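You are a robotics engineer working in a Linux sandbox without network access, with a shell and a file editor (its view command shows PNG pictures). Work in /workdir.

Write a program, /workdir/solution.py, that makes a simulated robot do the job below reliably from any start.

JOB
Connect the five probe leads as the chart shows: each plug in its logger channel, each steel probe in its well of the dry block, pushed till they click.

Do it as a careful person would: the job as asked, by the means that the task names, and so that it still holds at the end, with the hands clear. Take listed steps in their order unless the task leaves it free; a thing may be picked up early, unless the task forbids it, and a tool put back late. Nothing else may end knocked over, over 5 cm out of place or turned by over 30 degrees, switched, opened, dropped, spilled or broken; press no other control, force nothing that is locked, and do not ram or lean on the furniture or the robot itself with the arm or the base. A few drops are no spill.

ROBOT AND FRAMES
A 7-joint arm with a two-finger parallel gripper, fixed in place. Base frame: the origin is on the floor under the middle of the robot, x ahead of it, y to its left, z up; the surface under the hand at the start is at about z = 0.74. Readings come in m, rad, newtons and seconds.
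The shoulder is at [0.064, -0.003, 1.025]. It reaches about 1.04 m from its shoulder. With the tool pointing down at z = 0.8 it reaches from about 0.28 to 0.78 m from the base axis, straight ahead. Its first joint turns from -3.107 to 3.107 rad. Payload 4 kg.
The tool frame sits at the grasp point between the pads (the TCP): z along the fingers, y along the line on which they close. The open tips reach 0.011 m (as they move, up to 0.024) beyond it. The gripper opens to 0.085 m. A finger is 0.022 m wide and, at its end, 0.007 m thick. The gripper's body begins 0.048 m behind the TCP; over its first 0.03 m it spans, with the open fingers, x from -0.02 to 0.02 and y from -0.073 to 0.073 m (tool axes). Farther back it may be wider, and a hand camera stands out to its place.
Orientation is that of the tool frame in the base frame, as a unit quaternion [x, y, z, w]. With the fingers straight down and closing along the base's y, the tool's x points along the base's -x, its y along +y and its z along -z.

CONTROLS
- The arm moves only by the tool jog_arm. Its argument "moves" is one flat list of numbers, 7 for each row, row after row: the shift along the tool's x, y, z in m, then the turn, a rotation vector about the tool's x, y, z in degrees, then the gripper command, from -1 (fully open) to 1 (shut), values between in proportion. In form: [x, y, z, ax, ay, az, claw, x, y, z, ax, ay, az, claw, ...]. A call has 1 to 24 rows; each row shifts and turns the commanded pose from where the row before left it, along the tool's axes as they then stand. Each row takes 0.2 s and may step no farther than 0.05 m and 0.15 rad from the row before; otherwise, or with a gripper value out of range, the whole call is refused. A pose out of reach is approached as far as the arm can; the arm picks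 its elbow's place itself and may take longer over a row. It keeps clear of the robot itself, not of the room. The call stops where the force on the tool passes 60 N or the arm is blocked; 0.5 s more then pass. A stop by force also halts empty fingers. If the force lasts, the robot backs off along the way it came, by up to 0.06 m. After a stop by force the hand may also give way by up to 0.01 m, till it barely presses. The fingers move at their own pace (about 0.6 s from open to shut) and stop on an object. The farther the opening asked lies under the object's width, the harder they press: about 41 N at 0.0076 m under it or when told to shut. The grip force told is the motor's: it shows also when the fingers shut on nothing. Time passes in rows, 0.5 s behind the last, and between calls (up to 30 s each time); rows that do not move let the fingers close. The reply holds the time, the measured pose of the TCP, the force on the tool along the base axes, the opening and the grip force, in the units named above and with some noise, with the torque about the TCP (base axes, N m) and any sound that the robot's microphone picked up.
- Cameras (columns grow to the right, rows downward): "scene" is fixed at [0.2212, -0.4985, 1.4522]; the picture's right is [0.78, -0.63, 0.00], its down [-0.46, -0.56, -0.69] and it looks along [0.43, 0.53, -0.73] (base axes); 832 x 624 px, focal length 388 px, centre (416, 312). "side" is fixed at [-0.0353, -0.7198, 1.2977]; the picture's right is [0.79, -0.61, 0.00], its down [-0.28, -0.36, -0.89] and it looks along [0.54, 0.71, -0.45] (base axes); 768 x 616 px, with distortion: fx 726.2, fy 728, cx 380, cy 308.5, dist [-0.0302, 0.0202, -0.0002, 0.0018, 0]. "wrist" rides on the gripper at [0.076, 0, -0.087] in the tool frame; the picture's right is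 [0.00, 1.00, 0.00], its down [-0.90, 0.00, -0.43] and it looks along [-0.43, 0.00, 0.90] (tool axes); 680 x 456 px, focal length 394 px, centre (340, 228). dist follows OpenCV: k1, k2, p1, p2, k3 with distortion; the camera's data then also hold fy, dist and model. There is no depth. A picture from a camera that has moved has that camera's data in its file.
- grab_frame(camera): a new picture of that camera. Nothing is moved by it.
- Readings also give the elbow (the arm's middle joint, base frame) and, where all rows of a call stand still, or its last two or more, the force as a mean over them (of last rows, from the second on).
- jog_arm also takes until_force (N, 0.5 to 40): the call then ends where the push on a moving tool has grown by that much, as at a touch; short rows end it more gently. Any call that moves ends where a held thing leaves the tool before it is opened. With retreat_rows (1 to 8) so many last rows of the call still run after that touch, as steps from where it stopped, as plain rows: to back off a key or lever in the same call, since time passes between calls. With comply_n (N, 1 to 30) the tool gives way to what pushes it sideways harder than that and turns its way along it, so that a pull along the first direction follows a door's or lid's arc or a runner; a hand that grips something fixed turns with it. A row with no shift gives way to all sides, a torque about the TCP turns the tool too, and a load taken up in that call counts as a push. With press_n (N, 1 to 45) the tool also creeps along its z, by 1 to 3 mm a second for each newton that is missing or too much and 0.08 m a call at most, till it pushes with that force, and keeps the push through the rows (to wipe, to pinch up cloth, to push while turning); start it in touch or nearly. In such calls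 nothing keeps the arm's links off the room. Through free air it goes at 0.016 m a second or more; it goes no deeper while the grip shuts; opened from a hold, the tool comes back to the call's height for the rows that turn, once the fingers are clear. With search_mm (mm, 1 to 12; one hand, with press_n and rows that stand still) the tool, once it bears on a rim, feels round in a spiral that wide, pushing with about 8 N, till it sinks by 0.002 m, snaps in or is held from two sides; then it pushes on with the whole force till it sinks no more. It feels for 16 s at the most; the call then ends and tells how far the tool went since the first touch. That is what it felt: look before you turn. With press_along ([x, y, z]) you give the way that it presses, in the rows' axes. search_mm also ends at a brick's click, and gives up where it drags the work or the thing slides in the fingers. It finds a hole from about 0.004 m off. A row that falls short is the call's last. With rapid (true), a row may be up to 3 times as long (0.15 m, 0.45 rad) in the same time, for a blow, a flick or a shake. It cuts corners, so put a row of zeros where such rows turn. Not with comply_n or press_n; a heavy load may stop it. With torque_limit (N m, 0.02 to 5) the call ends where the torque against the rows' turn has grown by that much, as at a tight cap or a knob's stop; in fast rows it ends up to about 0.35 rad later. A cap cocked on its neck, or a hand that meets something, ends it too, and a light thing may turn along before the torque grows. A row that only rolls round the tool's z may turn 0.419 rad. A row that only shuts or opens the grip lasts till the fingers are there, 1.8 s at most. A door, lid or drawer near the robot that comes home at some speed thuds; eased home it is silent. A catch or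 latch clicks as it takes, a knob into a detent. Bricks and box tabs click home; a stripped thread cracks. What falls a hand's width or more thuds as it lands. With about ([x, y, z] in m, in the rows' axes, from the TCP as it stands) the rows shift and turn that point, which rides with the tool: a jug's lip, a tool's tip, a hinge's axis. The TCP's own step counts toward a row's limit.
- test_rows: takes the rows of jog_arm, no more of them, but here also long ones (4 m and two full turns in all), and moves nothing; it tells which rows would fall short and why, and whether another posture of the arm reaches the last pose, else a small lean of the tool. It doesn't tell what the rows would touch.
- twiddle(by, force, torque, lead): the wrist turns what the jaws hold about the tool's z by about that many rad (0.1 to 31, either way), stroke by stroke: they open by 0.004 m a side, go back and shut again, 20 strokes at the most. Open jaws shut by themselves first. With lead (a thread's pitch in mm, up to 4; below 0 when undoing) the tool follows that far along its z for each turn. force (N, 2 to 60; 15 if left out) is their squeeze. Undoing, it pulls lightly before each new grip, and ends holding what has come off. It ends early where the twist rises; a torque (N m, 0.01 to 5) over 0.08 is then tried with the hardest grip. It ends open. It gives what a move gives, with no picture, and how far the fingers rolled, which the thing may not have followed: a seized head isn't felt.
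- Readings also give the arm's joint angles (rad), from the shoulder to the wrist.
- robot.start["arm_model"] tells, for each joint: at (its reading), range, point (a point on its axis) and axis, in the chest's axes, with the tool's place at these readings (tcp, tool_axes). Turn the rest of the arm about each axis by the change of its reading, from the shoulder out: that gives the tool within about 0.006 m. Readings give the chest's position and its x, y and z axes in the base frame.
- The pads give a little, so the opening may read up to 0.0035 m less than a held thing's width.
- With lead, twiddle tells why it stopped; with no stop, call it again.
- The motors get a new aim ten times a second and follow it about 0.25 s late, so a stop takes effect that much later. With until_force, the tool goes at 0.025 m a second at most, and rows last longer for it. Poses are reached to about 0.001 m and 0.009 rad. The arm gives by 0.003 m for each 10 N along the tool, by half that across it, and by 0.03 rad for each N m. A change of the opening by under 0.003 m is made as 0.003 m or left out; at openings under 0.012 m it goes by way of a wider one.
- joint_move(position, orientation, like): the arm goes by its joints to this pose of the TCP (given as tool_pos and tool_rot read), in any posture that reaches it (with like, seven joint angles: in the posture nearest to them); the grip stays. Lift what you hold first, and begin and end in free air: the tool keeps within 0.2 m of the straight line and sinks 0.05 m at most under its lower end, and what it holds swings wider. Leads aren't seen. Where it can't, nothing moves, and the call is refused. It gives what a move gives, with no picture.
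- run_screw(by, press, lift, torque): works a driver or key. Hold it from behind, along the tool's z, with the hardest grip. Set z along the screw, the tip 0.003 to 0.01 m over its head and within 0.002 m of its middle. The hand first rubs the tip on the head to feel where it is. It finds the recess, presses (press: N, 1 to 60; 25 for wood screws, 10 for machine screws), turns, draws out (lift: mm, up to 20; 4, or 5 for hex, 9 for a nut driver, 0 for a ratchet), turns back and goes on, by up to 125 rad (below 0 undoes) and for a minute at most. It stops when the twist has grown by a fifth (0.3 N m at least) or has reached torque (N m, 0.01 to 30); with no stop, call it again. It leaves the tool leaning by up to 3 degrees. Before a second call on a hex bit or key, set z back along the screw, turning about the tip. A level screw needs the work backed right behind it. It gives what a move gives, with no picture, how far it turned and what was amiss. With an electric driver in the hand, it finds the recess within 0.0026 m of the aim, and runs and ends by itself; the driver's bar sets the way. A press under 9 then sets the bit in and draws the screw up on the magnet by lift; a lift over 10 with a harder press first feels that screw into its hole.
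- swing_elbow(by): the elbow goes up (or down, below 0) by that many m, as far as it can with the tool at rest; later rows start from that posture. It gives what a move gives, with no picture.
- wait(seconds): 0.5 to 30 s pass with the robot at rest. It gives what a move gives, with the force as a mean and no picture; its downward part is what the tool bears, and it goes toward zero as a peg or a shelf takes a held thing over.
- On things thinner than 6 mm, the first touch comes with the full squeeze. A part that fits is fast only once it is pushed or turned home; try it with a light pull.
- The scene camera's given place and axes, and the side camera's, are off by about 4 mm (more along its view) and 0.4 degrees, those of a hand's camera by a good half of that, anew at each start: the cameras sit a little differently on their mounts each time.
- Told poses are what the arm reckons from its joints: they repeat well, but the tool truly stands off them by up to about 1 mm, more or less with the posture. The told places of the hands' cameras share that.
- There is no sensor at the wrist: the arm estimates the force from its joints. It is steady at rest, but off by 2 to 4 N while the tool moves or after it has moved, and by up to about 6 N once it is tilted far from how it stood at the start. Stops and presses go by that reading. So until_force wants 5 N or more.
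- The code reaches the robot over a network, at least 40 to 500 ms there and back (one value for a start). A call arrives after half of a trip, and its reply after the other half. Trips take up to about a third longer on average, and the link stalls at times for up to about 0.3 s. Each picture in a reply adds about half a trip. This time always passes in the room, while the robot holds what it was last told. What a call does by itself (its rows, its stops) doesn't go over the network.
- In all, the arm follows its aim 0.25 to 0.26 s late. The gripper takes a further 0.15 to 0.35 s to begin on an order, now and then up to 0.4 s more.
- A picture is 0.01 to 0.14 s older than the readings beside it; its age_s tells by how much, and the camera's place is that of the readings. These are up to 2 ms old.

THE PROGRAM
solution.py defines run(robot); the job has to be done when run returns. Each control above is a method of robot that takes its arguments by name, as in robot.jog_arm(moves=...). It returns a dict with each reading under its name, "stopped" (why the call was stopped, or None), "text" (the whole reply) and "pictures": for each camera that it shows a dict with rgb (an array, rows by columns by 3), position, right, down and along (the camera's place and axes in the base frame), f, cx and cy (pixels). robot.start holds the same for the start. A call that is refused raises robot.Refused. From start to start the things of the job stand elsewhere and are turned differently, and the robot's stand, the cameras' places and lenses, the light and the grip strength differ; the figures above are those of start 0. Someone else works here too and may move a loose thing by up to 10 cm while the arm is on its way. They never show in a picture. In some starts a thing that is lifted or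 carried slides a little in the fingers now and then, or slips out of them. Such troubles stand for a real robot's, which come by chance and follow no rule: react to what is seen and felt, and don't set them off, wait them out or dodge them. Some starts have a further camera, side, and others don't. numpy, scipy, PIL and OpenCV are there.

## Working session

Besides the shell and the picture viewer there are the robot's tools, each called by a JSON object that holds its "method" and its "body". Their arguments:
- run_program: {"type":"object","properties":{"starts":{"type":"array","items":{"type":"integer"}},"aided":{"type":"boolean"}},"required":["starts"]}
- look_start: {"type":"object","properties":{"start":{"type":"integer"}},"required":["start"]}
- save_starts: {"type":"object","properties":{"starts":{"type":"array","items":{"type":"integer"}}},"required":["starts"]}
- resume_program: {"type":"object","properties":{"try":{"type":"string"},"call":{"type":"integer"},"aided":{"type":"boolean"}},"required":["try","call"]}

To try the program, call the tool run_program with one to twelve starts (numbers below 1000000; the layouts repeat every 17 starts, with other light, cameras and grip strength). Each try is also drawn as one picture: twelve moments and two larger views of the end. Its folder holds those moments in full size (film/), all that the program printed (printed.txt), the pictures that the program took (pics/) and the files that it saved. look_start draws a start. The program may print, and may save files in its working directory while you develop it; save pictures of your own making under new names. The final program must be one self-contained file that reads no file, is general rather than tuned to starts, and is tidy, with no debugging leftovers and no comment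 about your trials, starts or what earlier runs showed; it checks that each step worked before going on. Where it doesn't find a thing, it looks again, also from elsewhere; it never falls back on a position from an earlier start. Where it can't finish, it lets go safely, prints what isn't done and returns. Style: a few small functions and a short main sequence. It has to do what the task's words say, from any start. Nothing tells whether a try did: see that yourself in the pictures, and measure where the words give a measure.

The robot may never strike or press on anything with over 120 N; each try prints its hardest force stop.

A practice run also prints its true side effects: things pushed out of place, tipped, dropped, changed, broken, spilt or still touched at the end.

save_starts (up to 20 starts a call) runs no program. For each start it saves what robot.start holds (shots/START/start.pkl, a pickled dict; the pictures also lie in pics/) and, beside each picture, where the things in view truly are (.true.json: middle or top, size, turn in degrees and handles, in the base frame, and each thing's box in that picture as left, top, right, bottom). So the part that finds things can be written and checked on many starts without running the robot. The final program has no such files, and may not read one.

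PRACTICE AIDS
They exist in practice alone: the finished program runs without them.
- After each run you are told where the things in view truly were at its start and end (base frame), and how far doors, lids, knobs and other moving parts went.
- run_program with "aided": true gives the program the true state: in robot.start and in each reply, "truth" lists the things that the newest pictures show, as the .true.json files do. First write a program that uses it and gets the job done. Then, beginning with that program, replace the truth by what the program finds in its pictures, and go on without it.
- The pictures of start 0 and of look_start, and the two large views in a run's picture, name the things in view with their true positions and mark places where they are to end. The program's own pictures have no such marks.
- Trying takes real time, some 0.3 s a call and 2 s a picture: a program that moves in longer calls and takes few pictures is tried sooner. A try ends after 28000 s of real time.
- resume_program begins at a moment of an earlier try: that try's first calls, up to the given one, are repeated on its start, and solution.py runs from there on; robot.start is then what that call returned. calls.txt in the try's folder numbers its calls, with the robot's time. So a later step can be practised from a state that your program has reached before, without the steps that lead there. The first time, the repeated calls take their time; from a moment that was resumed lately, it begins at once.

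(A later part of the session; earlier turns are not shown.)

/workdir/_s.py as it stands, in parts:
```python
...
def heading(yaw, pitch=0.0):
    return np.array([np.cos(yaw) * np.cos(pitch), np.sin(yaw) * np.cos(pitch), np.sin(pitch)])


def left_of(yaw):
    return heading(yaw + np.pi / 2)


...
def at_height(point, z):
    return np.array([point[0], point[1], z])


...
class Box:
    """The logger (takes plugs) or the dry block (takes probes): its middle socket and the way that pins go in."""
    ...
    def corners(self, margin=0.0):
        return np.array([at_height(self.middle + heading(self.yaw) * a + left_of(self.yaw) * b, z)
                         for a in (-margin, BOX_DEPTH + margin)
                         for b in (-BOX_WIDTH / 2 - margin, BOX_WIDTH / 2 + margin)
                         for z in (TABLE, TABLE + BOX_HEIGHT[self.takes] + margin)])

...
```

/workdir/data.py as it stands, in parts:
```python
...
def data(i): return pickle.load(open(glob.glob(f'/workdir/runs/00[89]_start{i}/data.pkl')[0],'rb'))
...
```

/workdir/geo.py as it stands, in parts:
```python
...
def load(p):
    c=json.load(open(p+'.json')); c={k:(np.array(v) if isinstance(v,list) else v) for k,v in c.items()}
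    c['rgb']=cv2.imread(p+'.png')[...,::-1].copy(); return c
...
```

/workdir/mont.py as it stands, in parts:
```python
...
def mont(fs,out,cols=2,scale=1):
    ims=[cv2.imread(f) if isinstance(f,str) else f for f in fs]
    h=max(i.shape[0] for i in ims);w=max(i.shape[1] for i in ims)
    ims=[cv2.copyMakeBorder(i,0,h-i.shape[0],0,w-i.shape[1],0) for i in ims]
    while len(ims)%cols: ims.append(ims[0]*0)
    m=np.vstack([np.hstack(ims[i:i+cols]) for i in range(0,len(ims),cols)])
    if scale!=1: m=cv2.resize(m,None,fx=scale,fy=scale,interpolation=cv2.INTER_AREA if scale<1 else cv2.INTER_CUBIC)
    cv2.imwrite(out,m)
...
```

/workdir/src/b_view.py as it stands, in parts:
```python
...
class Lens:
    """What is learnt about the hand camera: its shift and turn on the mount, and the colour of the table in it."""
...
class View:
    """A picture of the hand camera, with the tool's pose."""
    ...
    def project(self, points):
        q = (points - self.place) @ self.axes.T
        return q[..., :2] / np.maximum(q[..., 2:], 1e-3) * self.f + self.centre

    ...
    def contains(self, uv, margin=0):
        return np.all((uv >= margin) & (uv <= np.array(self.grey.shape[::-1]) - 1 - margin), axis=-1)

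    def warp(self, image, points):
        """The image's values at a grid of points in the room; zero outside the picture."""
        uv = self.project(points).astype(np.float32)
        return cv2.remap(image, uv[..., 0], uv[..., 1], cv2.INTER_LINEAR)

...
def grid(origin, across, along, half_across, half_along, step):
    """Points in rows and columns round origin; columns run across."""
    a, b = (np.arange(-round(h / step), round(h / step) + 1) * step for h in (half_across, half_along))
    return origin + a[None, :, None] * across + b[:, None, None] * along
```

```bash
cd /workdir && ls && cat src/a_base.py src/b_view.py src/c_boxes.py
```

```text
S.py
_s.py
build.py
cal.pkl
collect.py
data.py
geo.py
last.sh
lib0.py
mont.py
mounts.pkl
ov.py
pics
runs
shots
solution.py
src
start0
t_box.py
t_cal.py
t_col.py
v
"""Connects five probe leads: each plug to its logger channel, each probe to its dry block well.

The hand camera finds the two boxes and the lead ends. An end is gripped by its barrel from above, with the
camera on the cable side, so that pin and socket can both be seen between the fingers.
Lengths are in metres and angles in radians.
"""
from dataclasses import dataclass, replace
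from itertools import combinations, permutations

import cv2
import numpy as np
from scipy.ndimage import map_coordinates
from scipy.optimize import least_squares, minimize
from scipy.spatial.transform import Rotation

TABLE = 0.74
UP = np.array([0.0, 0.0, 1.0])
COLOURS = ("red", "yellow", "green", "blue", "white")

BARREL_LENGTH, BARREL_RADIUS, BOOT_LENGTH, PIN_RADIUS = 0.030, 0.007, 0.010, 0.003
PIN_LENGTH = {"plug": 0.010, "probe": 0.040}
CABLE_LENGTH, CABLE_RADIUS = 0.44, 0.00175

BOX_WIDTH, BOX_DEPTH = 0.2, 0.1
BOX_HEIGHT = {"plug": 0.087, "probe": 0.102}
SOCKET_Z, SOCKET_PITCH, SOCKET_RADIUS = TABLE + 0.042, 0.04, 0.0032

FINGER_REACH = 0.024
CAMERA_PLACE = np.array([0.0755, 0.0, -0.0868])
CAMERA_AXES = np.array([[0.0, 1.0, 0.0], [-0.90283, 0.0, -0.43], [-0.43, 0.0, 0.90283]])


# ---------------------------------------------------------------- geometry

def unit(v):
    return v / np.linalg.norm(v, axis=-1, keepdims=True)


def heading(yaw, pitch=0.0):
    return np.array([np.cos(yaw) * np.cos(pitch), np.sin(yaw) * np.cos(pitch), np.sin(pitch)])


def left_of(yaw):
    return heading(yaw + np.pi / 2)


def yaw_of(v):
    return np.arctan2(v[1], v[0])


def nearest_turn(angle, to):
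    return to + (angle - to + np.pi) % (2 * np.pi) - np.pi


def at_height(point, z):
    return np.array([point[0], point[1], z])


def flat_distance(a, b):
    return np.linalg.norm((np.asarray(a) - b)[..., :2], axis=-1)


def sample(image, uv):
    return map_coordinates(image, [uv[..., 1], uv[..., 0]], order=1, mode="nearest")


def blur(image, sigma):
    return cv2.GaussianBlur(image, (0, 0), sigma)


def ramp(x, low, high):
    return np.clip((x - low) / (high - low), 0, 1)


def climb(score, start, steps):
    """The nearby maximum of score, and the score there."""
    start, steps = np.asarray(start, float), np.asarray(steps, float)
    simplex = np.vstack([np.zeros(len(steps)), np.eye(len(steps))])
    best = minimize(lambda u: -score(start + u * steps), simplex[0], method="Nelder-Mead",
                    options={"initial_simplex": simplex, "xatol": 0.02, "fatol": 1e-4})
    return start + best.x * steps, -best.fun
# ---------------------------------------------------------------- pictures

@dataclass
class Lens:
    """What is learnt about the hand camera: its shift and turn on the mount, and the colour of the table in it."""
    mount: np.ndarray
    table_colour: np.ndarray


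class View:
    """A picture of the hand camera, with the tool's pose."""
    HUES = {"red": (30, 18), "yellow": (76, 14), "green": (168, 25), "blue": (256, 11), "teal": (233, 10)}

    def __init__(self, picture, lens):
        self.rgb = picture["rgb"].astype(np.float32)
        self.grey = self.rgb.mean(axis=2)
        self.f, self.centre = picture["f"], np.array([picture["cx"], picture["cy"]]) - 0.5
        told = np.array([picture["right"], picture["down"], picture["along"]])
        self.tool_axes = Rotation.from_matrix(told.T @ CAMERA_AXES).as_matrix()
        self.tool_place = picture["position"] - self.tool_axes @ CAMERA_PLACE
        self.use(lens)

    def use(self, lens):
        self.lens, self.masks = lens, {}
        self.place = self.from_tool(CAMERA_PLACE + lens.mount[:3])
        self.axes = Rotation.from_rotvec(lens.mount[3:]).as_matrix() @ CAMERA_AXES @ self.tool_axes.T
        return self

    def from_tool(self, points):
        return self.tool_place + points @ self.tool_axes.T

    def project(self, points):
        q = (points - self.place) @ self.axes.T
        return q[..., :2] / np.maximum(q[..., 2:], 1e-3) * self.f + self.centre

    def ray(self, uv):
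        xy = (np.asarray(uv, float) - self.centre) / self.f
        return np.concatenate([xy, np.ones_like(xy[..., :1])], axis=-1) @ self.axes

    def on_level(self, uv, z):
        ray = self.ray(uv)
        return self.place + ray * (z - self.place[2]) / np.minimum(ray[..., 2:], -1e-3)

    def pixels_per_metre(self, point):
        return self.f / ((point - self.place) @ self.axes[2])

    def contains(self, uv, margin=0):
        return np.all((uv >= margin) & (uv <= np.array(self.grey.shape[::-1]) - 1 - margin), axis=-1)

    def warp(self, image, points):
        """The image's values at a grid of points in the room; zero outside the picture."""
        uv = self.project(points).astype(np.float32)
        return cv2.remap(image, uv[..., 0], uv[..., 1], cv2.INTER_LINEAR)

    def hue_and_saturation(self):
        if "hue" not in self.masks:
            r, g, b = np.moveaxis(blur(self.rgb, 0.7) / self.lens.table_colour.astype(np.float32), 2, 0)
            u, v = r - g, (r + g - 2 * b) / 3 ** 0.5
            self.masks["hue"] = np.degrees(np.arctan2(v, u)), np.hypot(u, v) / (r + g + b + 0.15)
        return self.masks["hue"]

    def mask(self, colour):
        """How much each pixel shows that colour, from 0 to 1."""
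        if colour not in self.masks:
            hue, saturation = self.hue_and_saturation()
            middle, width = self.HUES[colour]
            off = np.abs((hue - middle + 180) % 360 - 180)
            self.masks[colour] = ramp(saturation, 0.07, 0.22) * ramp(off, width + 5, width - 5)
        return self.masks[colour]


def table_colour(views):
    """The typical colour of the greyish, well lit pixels."""
    rgb = np.vstack([blur(v.rgb, 2)[:270:4, ::4].reshape(-1, 3) for v in views])
    grey = rgb.mean(axis=1)
    return np.median(rgb[(grey > 75) & (grey < 190) & (np.ptp(rgb, axis=1) < 0.35 * grey)], axis=0)


def grid(origin, across, along, half_across, half_along, step):
    """Points in rows and columns round origin; columns run across."""
    a, b = (np.arange(-round(h / step), round(h / step) + 1) * step for h in (half_across, half_along))
    return origin + a[None, :, None] * across + b[:, None, None] * along
# ---------------------------------------------------------------- the logger and the dry block

@dataclass
class Box:
    """The logger (takes plugs) or the dry block (takes probes): its middle socket and the way that pins go in."""
    takes: str
    middle: np.ndarray
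    yaw: float

    def socket(self, index):
        return self.middle + np.multiply.outer(2 - np.asarray(index), left_of(self.yaw)) * SOCKET_PITCH

    def moved(self, change):
        return Box(self.takes, self.middle + [change[0], change[1], 0], self.yaw + change[2])

    def corners(self, margin=0.0):
        return np.array([at_height(self.middle + heading(self.yaw) * a + left_of(self.yaw) * b, z)
                         for a in (-margin, BOX_DEPTH + margin)
                         for b in (-BOX_WIDTH / 2 - margin, BOX_WIDTH / 2 + margin)
                         for z in (TABLE, TABLE + BOX_HEIGHT[self.takes] + margin)])

    def distance(self, points):
        offset = points - self.middle
        gaps = np.stack([np.abs(offset @ heading(self.yaw) - BOX_DEPTH / 2) - BOX_DEPTH / 2,
                         np.abs(offset @ left_of(self.yaw)) - BOX_WIDTH / 2,
                         points[..., 2] - TABLE - BOX_HEIGHT[self.takes]], axis=-1)
        return np.linalg.norm(np.maximum(gaps, 0), axis=-1) + np.minimum(gaps.max(axis=-1), 0)


def find_teal_patch(views):
    """Roughly where the dry block stands, or None."""
    points = grid(np.array([0.3, 0.1, TABLE + 0.07]), heading(0), left_of(0), 0.6, 0.8, 0.005)
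    teal = blur(sum(v.warp(v.mask("teal"), points) for v in views), 8) * (flat_distance(points, 0) < 0.85)
    return points.reshape(-1, 3)[teal.argmax()] if teal.max() > 0.2 else None


def hole_map(view, points, step):
    """How much each point of a level grid looks like a dark spot with a plain, lighter ring round it."""
    image = blur(view.warp(view.grey, points), 0.0008 / step)
    turns = np.arange(12) * np.pi / 6
    shifts = np.round(0.0058 / step * np.c_[np.cos(turns), np.sin(turns)]).astype(int)
    ring = np.array([np.roll(image, s, axis=(0, 1)) for s in shifts])
    low, high = ring.min(axis=0), ring.max(axis=0)
    return np.clip((low - image - 0.3 * (high - low)) / (low + 10), 0, 0.2)


def find_socket_row(views, takes, near, radius):
    """The box whose five sockets show best within radius of near, or None."""
    step = 0.001
    points = grid(at_height(near, SOCKET_Z), heading(0), left_of(0), radius + 0.1, radius + 0.1, step)
    spots = [blur(cv2.dilate(hole_map(v, points, step), np.ones((5, 5))), 1.2) for v in views]
    spots = np.max(spots, axis=0) + np.mean(spots, axis=0)
    allowed = flat_distance(points, near) < radius
    best, found = 0.3, None
    for yaw in yaw_of(near) + np.radians(np.arange(-60, 60)):
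        shifts = np.round(np.outer(np.arange(-2, 3), left_of(yaw)[1::-1]) * SOCKET_PITCH / step).astype(int)
        votes = sum(np.sqrt(np.roll(spots, s, axis=(0, 1)) * 0.1) for s in shifts) * allowed
        if votes.max() > best:
            best, found = votes.max(), Box(takes, points.reshape(-1, 3)[votes.argmax()], yaw)
    return found


def find_hole(view, place, yaw, reach):
    """The pixel of the empty socket that lies within reach of place, or None."""
    step, rim = 0.00025, 0.0055
    points = grid(place, left_of(yaw), UP, rim + reach, rim + reach, step)
    if not view.contains(view.project(points)).all():
        return None
    radii = np.linalg.norm(grid(np.zeros(3), heading(0), UP, rim, rim, step), axis=2)
    disc = blur(np.float32(radii > SOCKET_RADIUS), 0.7 / view.pixels_per_metre(place) / step)
    match = cv2.matchTemplate(blur(view.warp(view.grey, points), 1), disc, cv2.TM_CCOEFF_NORMED)
    row, column = np.unravel_index(match.argmax(), match.shape)
    if match.max() < 0.75 or not (0 < row < len(match) - 1 and 0 < column < len(match) - 1):
        return None
    near = match[row - 1:row + 2, column - 1:column + 2]
    peak = [index + (a - c) / (2 * (a - 2 * b + c)) for index, (a, b, c) in ((column, near[1]), (row, near[:, 1]))]
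    across, up = (np.array(peak) - (len(match) - 1) / 2) * step
    return view.project(place + across * left_of(yaw) + up * UP)


def sightings(views, box, reach):
    """(view, socket number, pixel) for each empty socket that a view shows from in front."""
    found = []
    for view in views:
        for index in range(5):
            if unit(box.socket(index) - view.place) @ heading(box.yaw) > 0.35:
                pixel = find_hole(view, box.socket(index), box.yaw, reach)
                if pixel is not None:
                    found.append((view, index, pixel))
    return found


def adjust(boxes, seen, lens):
    """The boxes' poses and the camera's seat that explain the sightings (one list a box) best."""
    def unpack(x):
        return [box.moved(x[6 + 3 * i:9 + 3 * i]) for i, box in enumerate(boxes)], replace(lens, mount=x[:6])

    def misses(x):
        trial_boxes, trial_lens = unpack(x)
        pixels = [view.use(trial_lens).project(box.socket(index)) - pixel
                  for box, found in zip(trial_boxes, seen) for view, index, pixel in found]
        return np.concatenate(pixels + [x[:3] / 0.003, x[3:6] / 0.003])

    return unpack(least_squares(misses, np.r_[lens.mount, np.zeros(3 * len(boxes))], loss="soft_l1", x_scale=0.001).x)
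```

```bash
cd /workdir && cat lib0.py data.py build.py S.py t_box.py collect.py mont.py last.sh
```

```text
import numpy as np, pickle
from scipy.spatial.transform import Rotation as Rot
np.set_printoptions(precision=4,suppress=True,linewidth=200)
def pose(r): return np.array(r['tool_pos']), Rot.from_quat(r['tool_rot']).as_matrix()
def hd(yaw): return np.array([np.cos(yaw),np.sin(yaw),0])
def frame(yaw, tilt):
    f=hd(yaw); d=np.array([0,0,-1.])
    z=np.cos(tilt)*d+np.sin(tilt)*f; y=np.cross([0,0,1],f)
    return np.column_stack([np.cross(y,z),y,z])
def claw(w): return float(np.clip(1-2*w/0.085,-1,1))
UP=np.array([0,0,1.])
class A:
    def __init__(s,robot): s.r=robot; s.last=robot.start; s.g=-1; s.T={}; s.tr(robot.start)
    def tr(s,r):
        for t in r.get('truth',[]): s.T[t['name']]=t
    def show(s,tag,full=False):
        l=s.last
        extra=[x for x in l['text'].split('\n') if x.split(':')[0] not in ('time','tool_pos','tool_rot','wrist_force','moment','opening','finger_force','joint angles','elbow',"joints allow a turn about the tool's z of",'chest position','chest axes')]
        print(tag,l['time'],l['tool_pos'],'F',l['wrist_force'],'M',l['moment'],'op',l['opening'],l['finger_force'],'q',np.round(l['joint angles'],2),extra)
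    def rows(s,poses,step=0.04):
        p0,R0=pose(s.last); rows=[]
        for p,R in poses:
            p=np.array(p,float); rv=Rot.from_matrix(R0.T@R).as_rotvec()
            n=int(max(1,np.ceil(np.linalg.norm(p-p0)/step),np.ceil(np.linalg.norm(rv)/0.13)))
            Rc=R0
            for i in range(n):
                rows.append(list(Rc.T@(p-p0)/n)+list(np.degrees(rv/n))+[s.g]); Rc=Rc@Rot.from_rotvec(rv/n).as_matrix()
            p0,R0=p,R
        return rows
    def path(s,poses,step=0.04,**k):
        rows=s.rows(poses,step)
        for i in range(0,len(rows),24):
            s.last=s.r.jog_arm(moves=[float(x) for r in rows[i:i+24] for x in r],**k)
            if s.last['stopped']: break
        p,R=poses[-1]; p1,R1=pose(s.last)
        s.show('go err %s %s'%(np.round((p1-p)*1000,1),np.round(np.degrees(Rot.from_matrix(R1@R.T).as_rotvec()),2)))
    def go(s,p,R,**k): s.path([(p,R)],**k)
    def rel(s,d,n=1,**k):
        p,R=pose(s.last)
        s.last=s.r.jog_arm(moves=[float(x) for x in list(R.T@np.array(d)/n)+[0,0,0,s.g]]*n,**k); s.show('rel')
    def grip(s,g):
        s.g=g; s.last=s.r.jog_arm(moves=[0,0,0,0,0,0,g]); s.show('grip')
    def snap(s,cam='wrist'):
        r=s.r.grab_frame(camera=cam); s.tr(r); return r['pictures'][cam]
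    def turn(s,p1,y0,y1,t0,t1,**k):
        p0,_=pose(s.last); n=int(max(1,abs(y1-y0)/0.12,np.linalg.norm(p1-p0)/0.038))+1
        s.path([(p0+(p1-p0)*u,frame(y0+(y1-y0)*u,t0+(t1-t0)*u)) for u in np.arange(1,n+1)/n],**k)
    def end(s,name):
        t=s.T[name]; yaw=np.radians(t['yaw']-90); c=np.array(t['centre'])
        return c+hd(yaw)*(0.015 if 'plug' in name else 0.0),yaw   # barrel front centre
def az(p): return np.arctan2(p[1],p[0]-0.06)
def near(a,ref): return ref+(a-ref+np.pi)%(2*np.pi)-np.pi
def cur(a):
    p,R=pose(a.last); y=np.arctan2(-R[0,1],R[1,1]); return near(y,az(p)+a.last['joint angles'][6]-np.pi),np.arcsin(R[:,2]@hd(y))
def fly(a,p,yaw,t,ref=None):
    y0,t0=cur(a); y1=near(yaw,az(p)-np.pi if ref is None else ref); a.turn(np.array(p,float),y0,y1,t0,t); return y1
import pickle,glob,numpy as np
def data(i): return pickle.load(open(glob.glob(f'/workdir/runs/00[89]_start{i}/data.pkl')[0],'rb'))
def hd(y): return np.array([np.cos(y),np.sin(y),0])
def tend(T,name):
    t=T[name]; yaw=np.radians(t['yaw']-90); c=np.array(t['centre'])
    return c+hd(yaw)*(0.0 if 'plug' in name else -0.015),yaw  # barrel centre
def tbox(T,name):
    t=T[name]; yaw=np.radians(t['yaw']+90); c=np.array(t['centre'])-0.05*hd(yaw); c[2]=0.782; return c,yaw
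import glob,sys
def source(): return '\n\n\n'.join(open(f).read().strip('\n') for f in sorted(glob.glob('/workdir/src/*.py')))+'\n'
if __name__=='__main__':
    s=source()
    for f in sys.argv[1:]: s+='\n\n'+open(f).read()
    open('/workdir/solution.py','w').write(s)
from build import source
open('/workdir/_s.py','w').write(source())
from _s import *
np.set_printoptions(precision=4,suppress=True,linewidth=200)
from S import *
from data import *
import time
M=pickle.load(open('mounts.pkl','rb')); out={}
for i in range(17):
    t0=time.time()
    d=data(i);T=d['T'];o=d['out']; lens=Lens(np.zeros(6),np.ones(3))
    V=[View(x['pic'],lens) for x in o]; tags=[x['tag'] for x in o]
    over=V[:4]; lens.table_colour=table_colour(over)
    p=find_teal_patch(over)
    F=[v for v,t in zip(V,tags) if t in('probe logger','dry block')]
    b=find_socket_row(F,'probe',p-0.05*unit(p*[1,1,0]),0.09)
    a=find_socket_row(F,'plug',b.middle+left_of(b.yaw)*0.22,0.12)
    boxes=[a,b]
    for reach in (0.006,0.003):
        seen=[sightings(F+over,x,reach) for x in boxes]
        boxes,lens=adjust(boxes,seen,lens)
        for v in V: v.use(lens)
    res=np.array([v.project(x.socket(k))-px for x,s in zip(boxes,seen) for v,k,px in s])
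    e=[]
    for x,n in zip(boxes,('probe logger','dry block')):
        c,y=tbox(T,n); dd=x.middle-c; e+=[dd@heading(y)*1000,dd@left_of(y)*1000,np.degrees(x.yaw-y)]
    print(i,np.round(e,1),[len(s) for s in seen],'rms',res.std(0).round(2),'m',(lens.mount*1000).round(1),'fing',(M[i][:3]*1000).round(1),round(time.time()-t0,1))
    out[i]=(lens.mount,lens.table_colour,[(x.takes,x.middle,x.yaw) for x in boxes])
pickle.dump(out,open('cal.pkl','wb'))
import numpy as np, pickle
from scipy.spatial.transform import Rotation as Rot
np.set_printoptions(precision=4,suppress=True,linewidth=200)
def pose(r): return np.array(r['tool_pos']), Rot.from_quat(r['tool_rot']).as_matrix()
def hd(yaw): return np.array([np.cos(yaw),np.sin(yaw),0])
def frame(yaw, tilt):
    f=hd(yaw); d=np.array([0,0,-1.])
    z=np.cos(tilt)*d+np.sin(tilt)*f; y=np.cross([0,0,1],f)
    return np.column_stack([np.cross(y,z),y,z])
def claw(w): return float(np.clip(1-2*w/0.085,-1,1))
UP=np.array([0,0,1.])
class A:
    def __init__(s,robot): s.r=robot; s.last=robot.start; s.g=-1; s.T={}; s.tr(robot.start)
    def tr(s,r):
        for t in r.get('truth',[]): s.T[t['name']]=t
    def show(s,tag,full=False):
        l=s.last
        extra=[x for x in l['text'].split('\n') if x.split(':')[0] not in ('time','tool_pos','tool_rot','wrist_force','moment','opening','finger_force','joint angles','elbow',"joints allow a turn about the tool's z of",'chest position','chest axes')]
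        print(tag,l['time'],l['tool_pos'],'F',l['wrist_force'],'M',l['moment'],'op',l['opening'],l['finger_force'],'q',np.round(l['joint angles'],2),extra)
    def rows(s,poses,step=0.04):
        p0,R0=pose(s.last); rows=[]
        for p,R in poses:
            p=np.array(p,float); rv=Rot.from_matrix(R0.T@R).as_rotvec()
            n=int(max(1,np.ceil(np.linalg.norm(p-p0)/step),np.ceil(np.linalg.norm(rv)/0.13)))
            Rc=R0
            for i in range(n):
                rows.append(list(Rc.T@(p-p0)/n)+list(np.degrees(rv/n))+[s.g]); Rc=Rc@Rot.from_rotvec(rv/n).as_matrix()
            p0,R0=p,R
        return rows
    def path(s,poses,step=0.04,**k):
        rows=s.rows(poses,step)
        for i in range(0,len(rows),24):
            s.last=s.r.jog_arm(moves=[float(x) for r in rows[i:i+24] for x in r],**k)
            if s.last['stopped']: break
        p,R=poses[-1]; p1,R1=pose(s.last)
        s.show('go err %s %s'%(np.round((p1-p)*1000,1),np.round(np.degrees(Rot.from_matrix(R1@R.T).as_rotvec()),2)))
    def go(s,p,R,**k): s.path([(p,R)],**k)
    def rel(s,d,n=1,**k):
        p,R=pose(s.last)
        s.last=s.r.jog_arm(moves=[float(x) for x in list(R.T@np.array(d)/n)+[0,0,0,s.g]]*n,**k); s.show('rel')
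    def grip(s,g):
        s.g=g; s.last=s.r.jog_arm(moves=[0,0,0,0,0,0,g]); s.show('grip')
    def snap(s,cam='wrist'):
        r=s.r.grab_frame(camera=cam); s.tr(r); return r['pictures'][cam]
    def turn(s,p1,y0,y1,t0,t1,**k):
        p0,_=pose(s.last); n=int(max(1,abs(y1-y0)/0.12,np.linalg.norm(p1-p0)/0.038))+1
        s.path([(p0+(p1-p0)*u,frame(y0+(y1-y0)*u,t0+(t1-t0)*u)) for u in np.arange(1,n+1)/n],**k)
    def end(s,name):
        t=s.T[name]; yaw=np.radians(t['yaw']-90); c=np.array(t['centre'])
        return c+hd(yaw)*(0.015 if 'plug' in name else 0.0),yaw   # barrel front centre
def az(p): return np.arctan2(p[1],p[0]-0.06)
def near(a,ref): return ref+(a-ref+np.pi)%(2*np.pi)-np.pi
def cur(a):
    p,R=pose(a.last); y=np.arctan2(-R[0,1],R[1,1]); return near(y,az(p)+a.last['joint angles'][6]-np.pi),np.arcsin(R[:,2]@hd(y))
def fly(a,p,yaw,t,ref=None):
    y0,t0=cur(a); y1=near(yaw,az(p)-np.pi if ref is None else ref); a.turn(np.array(p,float),y0,y1,t0,t); return y1
def run(robot):
    a=A(robot); a.show=lambda *x,**k:None
    out=[]
    def shot(tag):
        r=robot.grab_frame(camera='wrist'); a.tr(r)
        out.append(dict(tag=tag,pic=r['pictures']['wrist'],last={k:v for k,v in a.last.items() if k not in('pictures','text')},truth=r['truth']))
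    def polar(r,z,A): return np.array([0.06+r*np.cos(A),r*np.sin(A),z])
    p,R=pose(a.last); a.go([p[0],p[1],1.12],R)
    A0=-0.6
    a.last=robot.joint_move(position=polar(0.33,1.12,A0).tolist(),orientation=Rot.from_matrix(frame(A0-0.3,0)).as_quat().tolist(),like=[A0,0.1,0,1.7,0,1.3,2.8])

    for A0 in (-0.6,0.1,0.8,1.5):
        fly(a,polar(0.33,1.12,A0),A0-0.3,0,A0-0.3); shot('over')
    a.grip(claw(0.026)); shot('fing'); a.grip(1); shot('fing'); a.grip(-1)
    P=np.array([t['centre'] for n,t in a.T.items() if 'plug' in n or 'probe' in n[-5:]])
    for nm in ('probe logger','dry block'):
        if nm not in a.T: print('no',nm); continue
        t=a.T[nm]; yaw=np.radians(t['yaw']+90); c=np.array(t['centre']); 
        for d,z in ((0.06,0.98),(0.05,0.89)):
            p=c-hd(yaw)*(0.05+d); p[2]=z
            y=min(yaw,az(p)-0.15); fly(a,p,y,0.1,y); shot(nm)
    a.g=claw(0.026)
    for nm in ('white probe','red plug','green plug','yellow plug','blue probe'):
        front,yaw=a.end(nm); p,R=pose(a.last); a.go([p[0],p[1],1.08],R)
        G=front-hd(yaw)*0.02; r=np.hypot(G[0]-0.06,G[1]); G=polar(min(r,0.6),0,az(G))
        fly(a,[G[0],G[1],1.08],yaw,0); a.go([G[0],G[1],0.885],frame(yaw,0)); shot(nm)

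    pickle.dump(dict(out=out,T=a.T),open('data.pkl','wb'))
import sys,cv2,numpy as np
def mont(fs,out,cols=2,scale=1):
    ims=[cv2.imread(f) if isinstance(f,str) else f for f in fs]
    h=max(i.shape[0] for i in ims);w=max(i.shape[1] for i in ims)
    ims=[cv2.copyMakeBorder(i,0,h-i.shape[0],0,w-i.shape[1],0) for i in ims]
    while len(ims)%cols: ims.append(ims[0]*0)
    m=np.vstack([np.hstack(ims[i:i+cols]) for i in range(0,len(ims),cols)])
    if scale!=1: m=cv2.resize(m,None,fx=scale,fy=scale,interpolation=cv2.INTER_AREA if scale<1 else cv2.INTER_CUBIC)
    cv2.imwrite(out,m)
if __name__=='__main__': mont(sys.argv[4:],sys.argv[1],int(sys.argv[2]),float(sys.argv[3]))
ls -d /workdir/runs/*_start* | sort -V | tail -n ${1:-1}
```

View /workdir/start0/pics/000_scene.png

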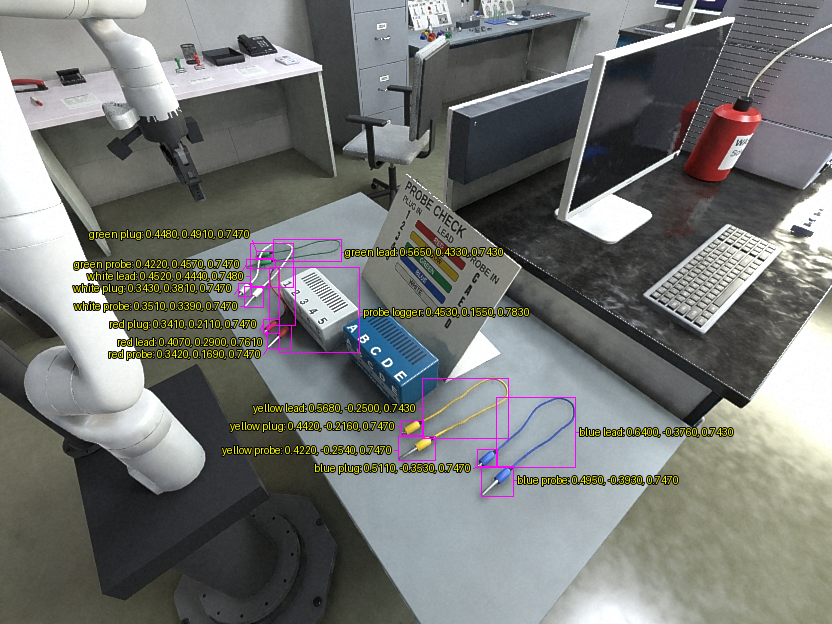

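```bash
cd /workdir && cat ov.py | head -40; ls v | tail -40; cat > t_top.py <<'E'
from S import *
from data import *
from mont import mont
import sys
C=pickle.load(open('cal.pkl','rb'))
def views(i):
    d=data(i); lens=Lens(C[i][0],C[i][1]); return [View(x['pic'],lens) for x in d['out']],[x['tag'] for x in d['out']],d['T'],[Box(*b) for b in C[i][2]]
if __name__=='__main__':
  ims=[]
  for i in map(int,sys.argv[1:]):
    V,tags,T,B=views(i)
    b=B[1]; yaw=(B[0].yaw+B[1].yaw)/2; mid=(B[0].middle+B[1].middle)/2
    pts=grid(at_height(mid+heading(yaw)*0.05,0.745),-left_of(yaw),-heading(yaw),0.62,0.33,0.0015)
    best=np.zeros(pts.shape[:2]); im=np.zeros(pts.shape,np.float32)
    for v in V[:4]:
        uv=v.project(pts); w=v.contains(uv)*(uv[...,1]<330)/(np.linalg.norm(pts-v.place,axis=2))
        m=w>best; best[m]=w[m]; im[m]=v.warp(v.rgb,pts)[m]
    im=np.ascontiguousarray(im[...,::-1].astype(np.uint8))
    def px(p): 
        o=p-pts[0,0]; return int(o@-left_of(yaw)/0.0015),int(o@-heading(yaw)/0.0015)
    for x in B:
        c=x.corners()[[0,2,6,4]]; cv2.polylines(im,[np.array([px(p) for p in c])],True,(255,0,255),1)
    for r in (0.3,0.72): cv2.circle(im,px(np.array([0.06,0,0.745])),int(r/0.0015),(0,255,255),1)
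    cv2.putText(im,str(i),(5,25),0,0.9,(0,0,255),2)
    ims.append(im)
  mont(ims,'v/top.png',2)
E
python3 t_top.py 0 1 2 3 4 5
```

```text
import pickle,json,numpy as np,cv2
ims=[];iw=[]
for i in range(17):
    s=pickle.load(open(f'shots/{i}/start.pkl','rb'))
    print(i,s['tool_pos'],s['tool_rot'],s['chest position'],s['joint angles'],{c:(np.round(p['position'],2).tolist(),p['rgb'].shape,p['f']) for c,p in s['pictures'].items()})
    T={}
    for c in s['pictures']:
        for t in json.load(open(f'shots/{i}/pics/000_{c}.true.json'))['things']: T[t['name']]=t
    for n,t in T.items():
        if 'lead' not in n: print('    ',n,t['centre'],t['size'],t['yaw'],t['tilt'])
    ims.append(cv2.resize(s['pictures']['scene']['rgb'],(832,624))[...,::-1])
    iw.append(cv2.resize(s['pictures']['wrist']['rgb'],(680,456))[...,::-1])
ims+= [ims[0]*0]*3; iw+=[iw[0]*0]*3
for k in range(5):
    cv2.imwrite(f'v/sc{k}.png',np.vstack([np.hstack(ims[4*k:4*k+2]),np.hstack(ims[4*k+2:4*k+4])]))
    cv2.imwrite(f'v/wr{k}.png',np.vstack([np.hstack(iw[4*k:4*k+2]),np.hstack(iw[4*k+2:4*k+4])]))
a.png
b.png
sc0.png
sc1.png
sc2.png
sc3.png
sc4.png
wr0.png
wr1.png
wr2.png
wr3.png
wr4.png
```

View /workdir/v/top.png

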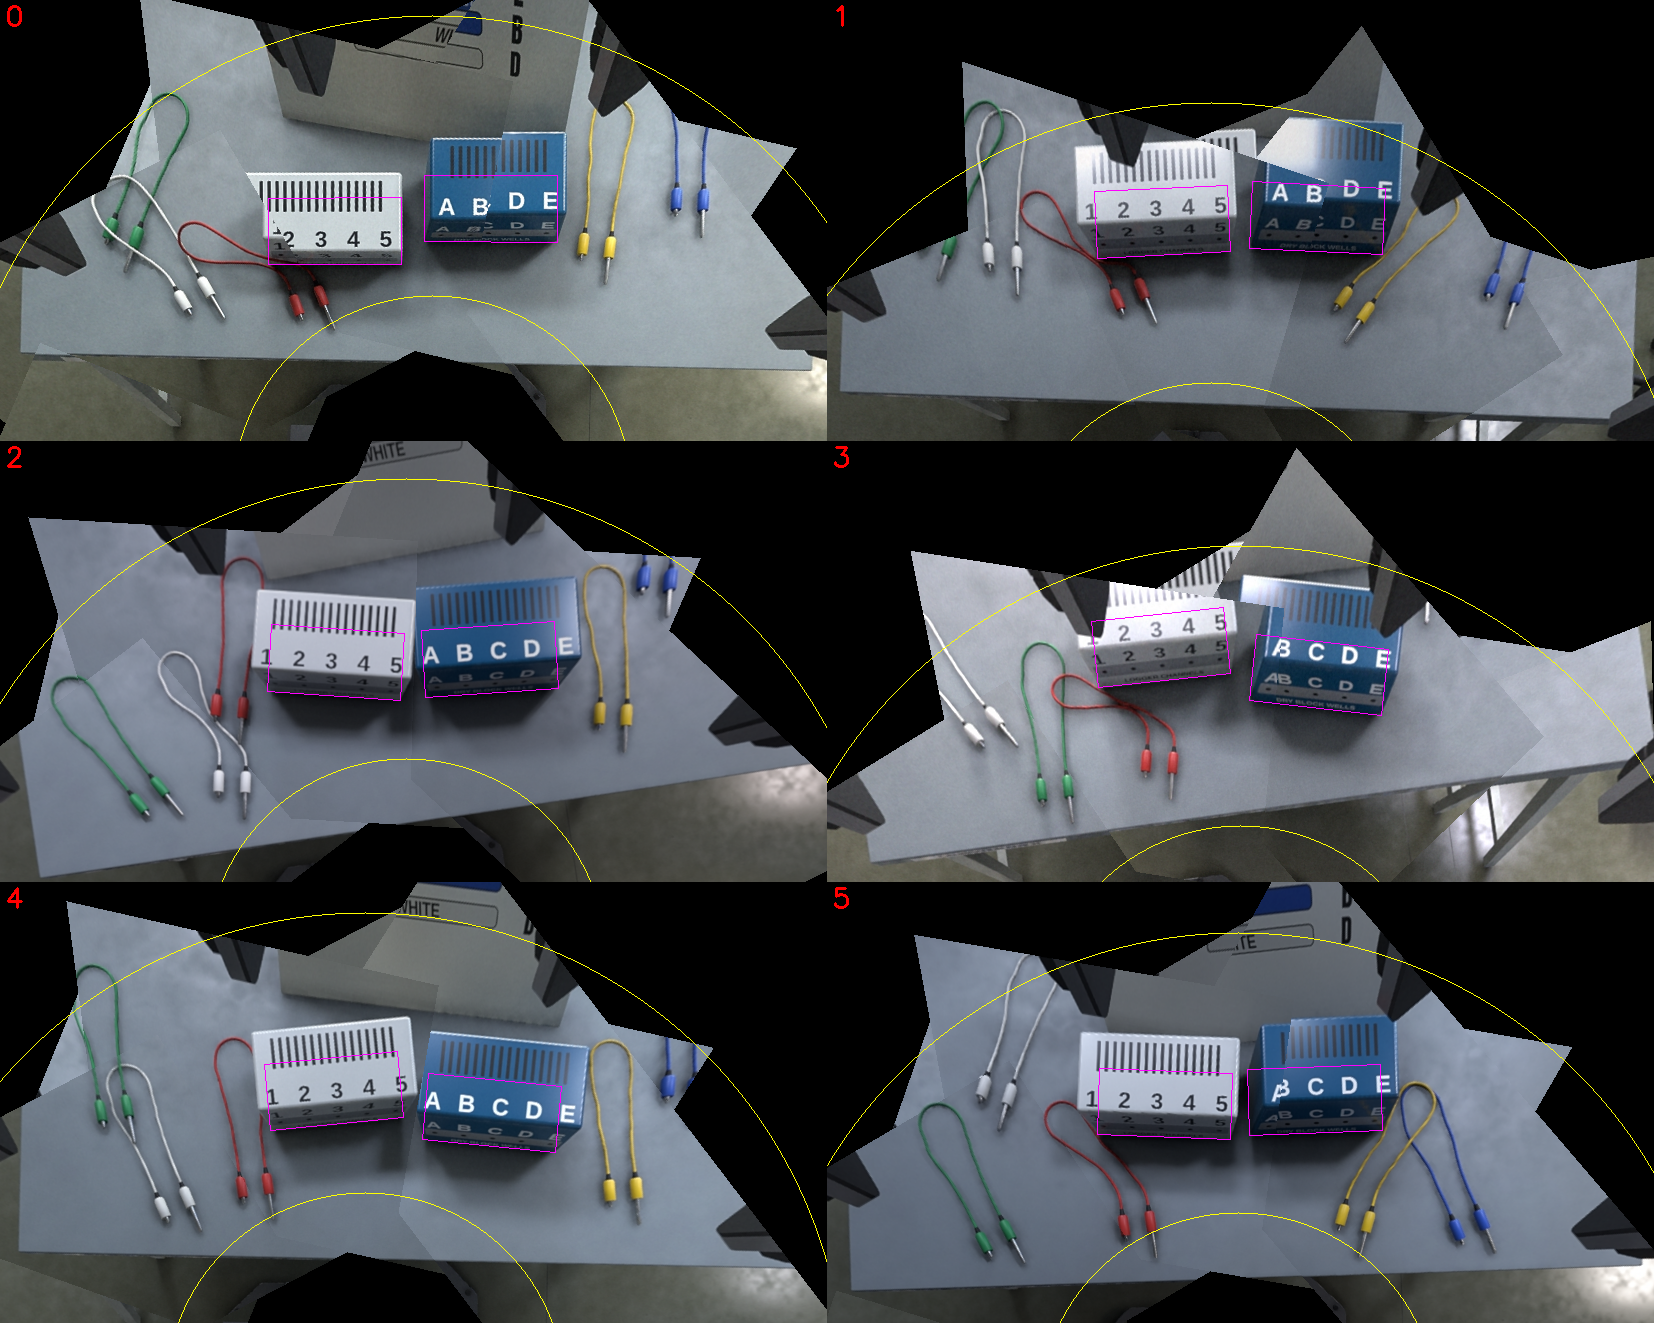

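```bash
cd /workdir && python3 t_top.py 6 7 8 9 10 11 && cp v/top.png v/top2.png && python3 t_top.py 12 13 14 15 16
```

```text
(no output)
```

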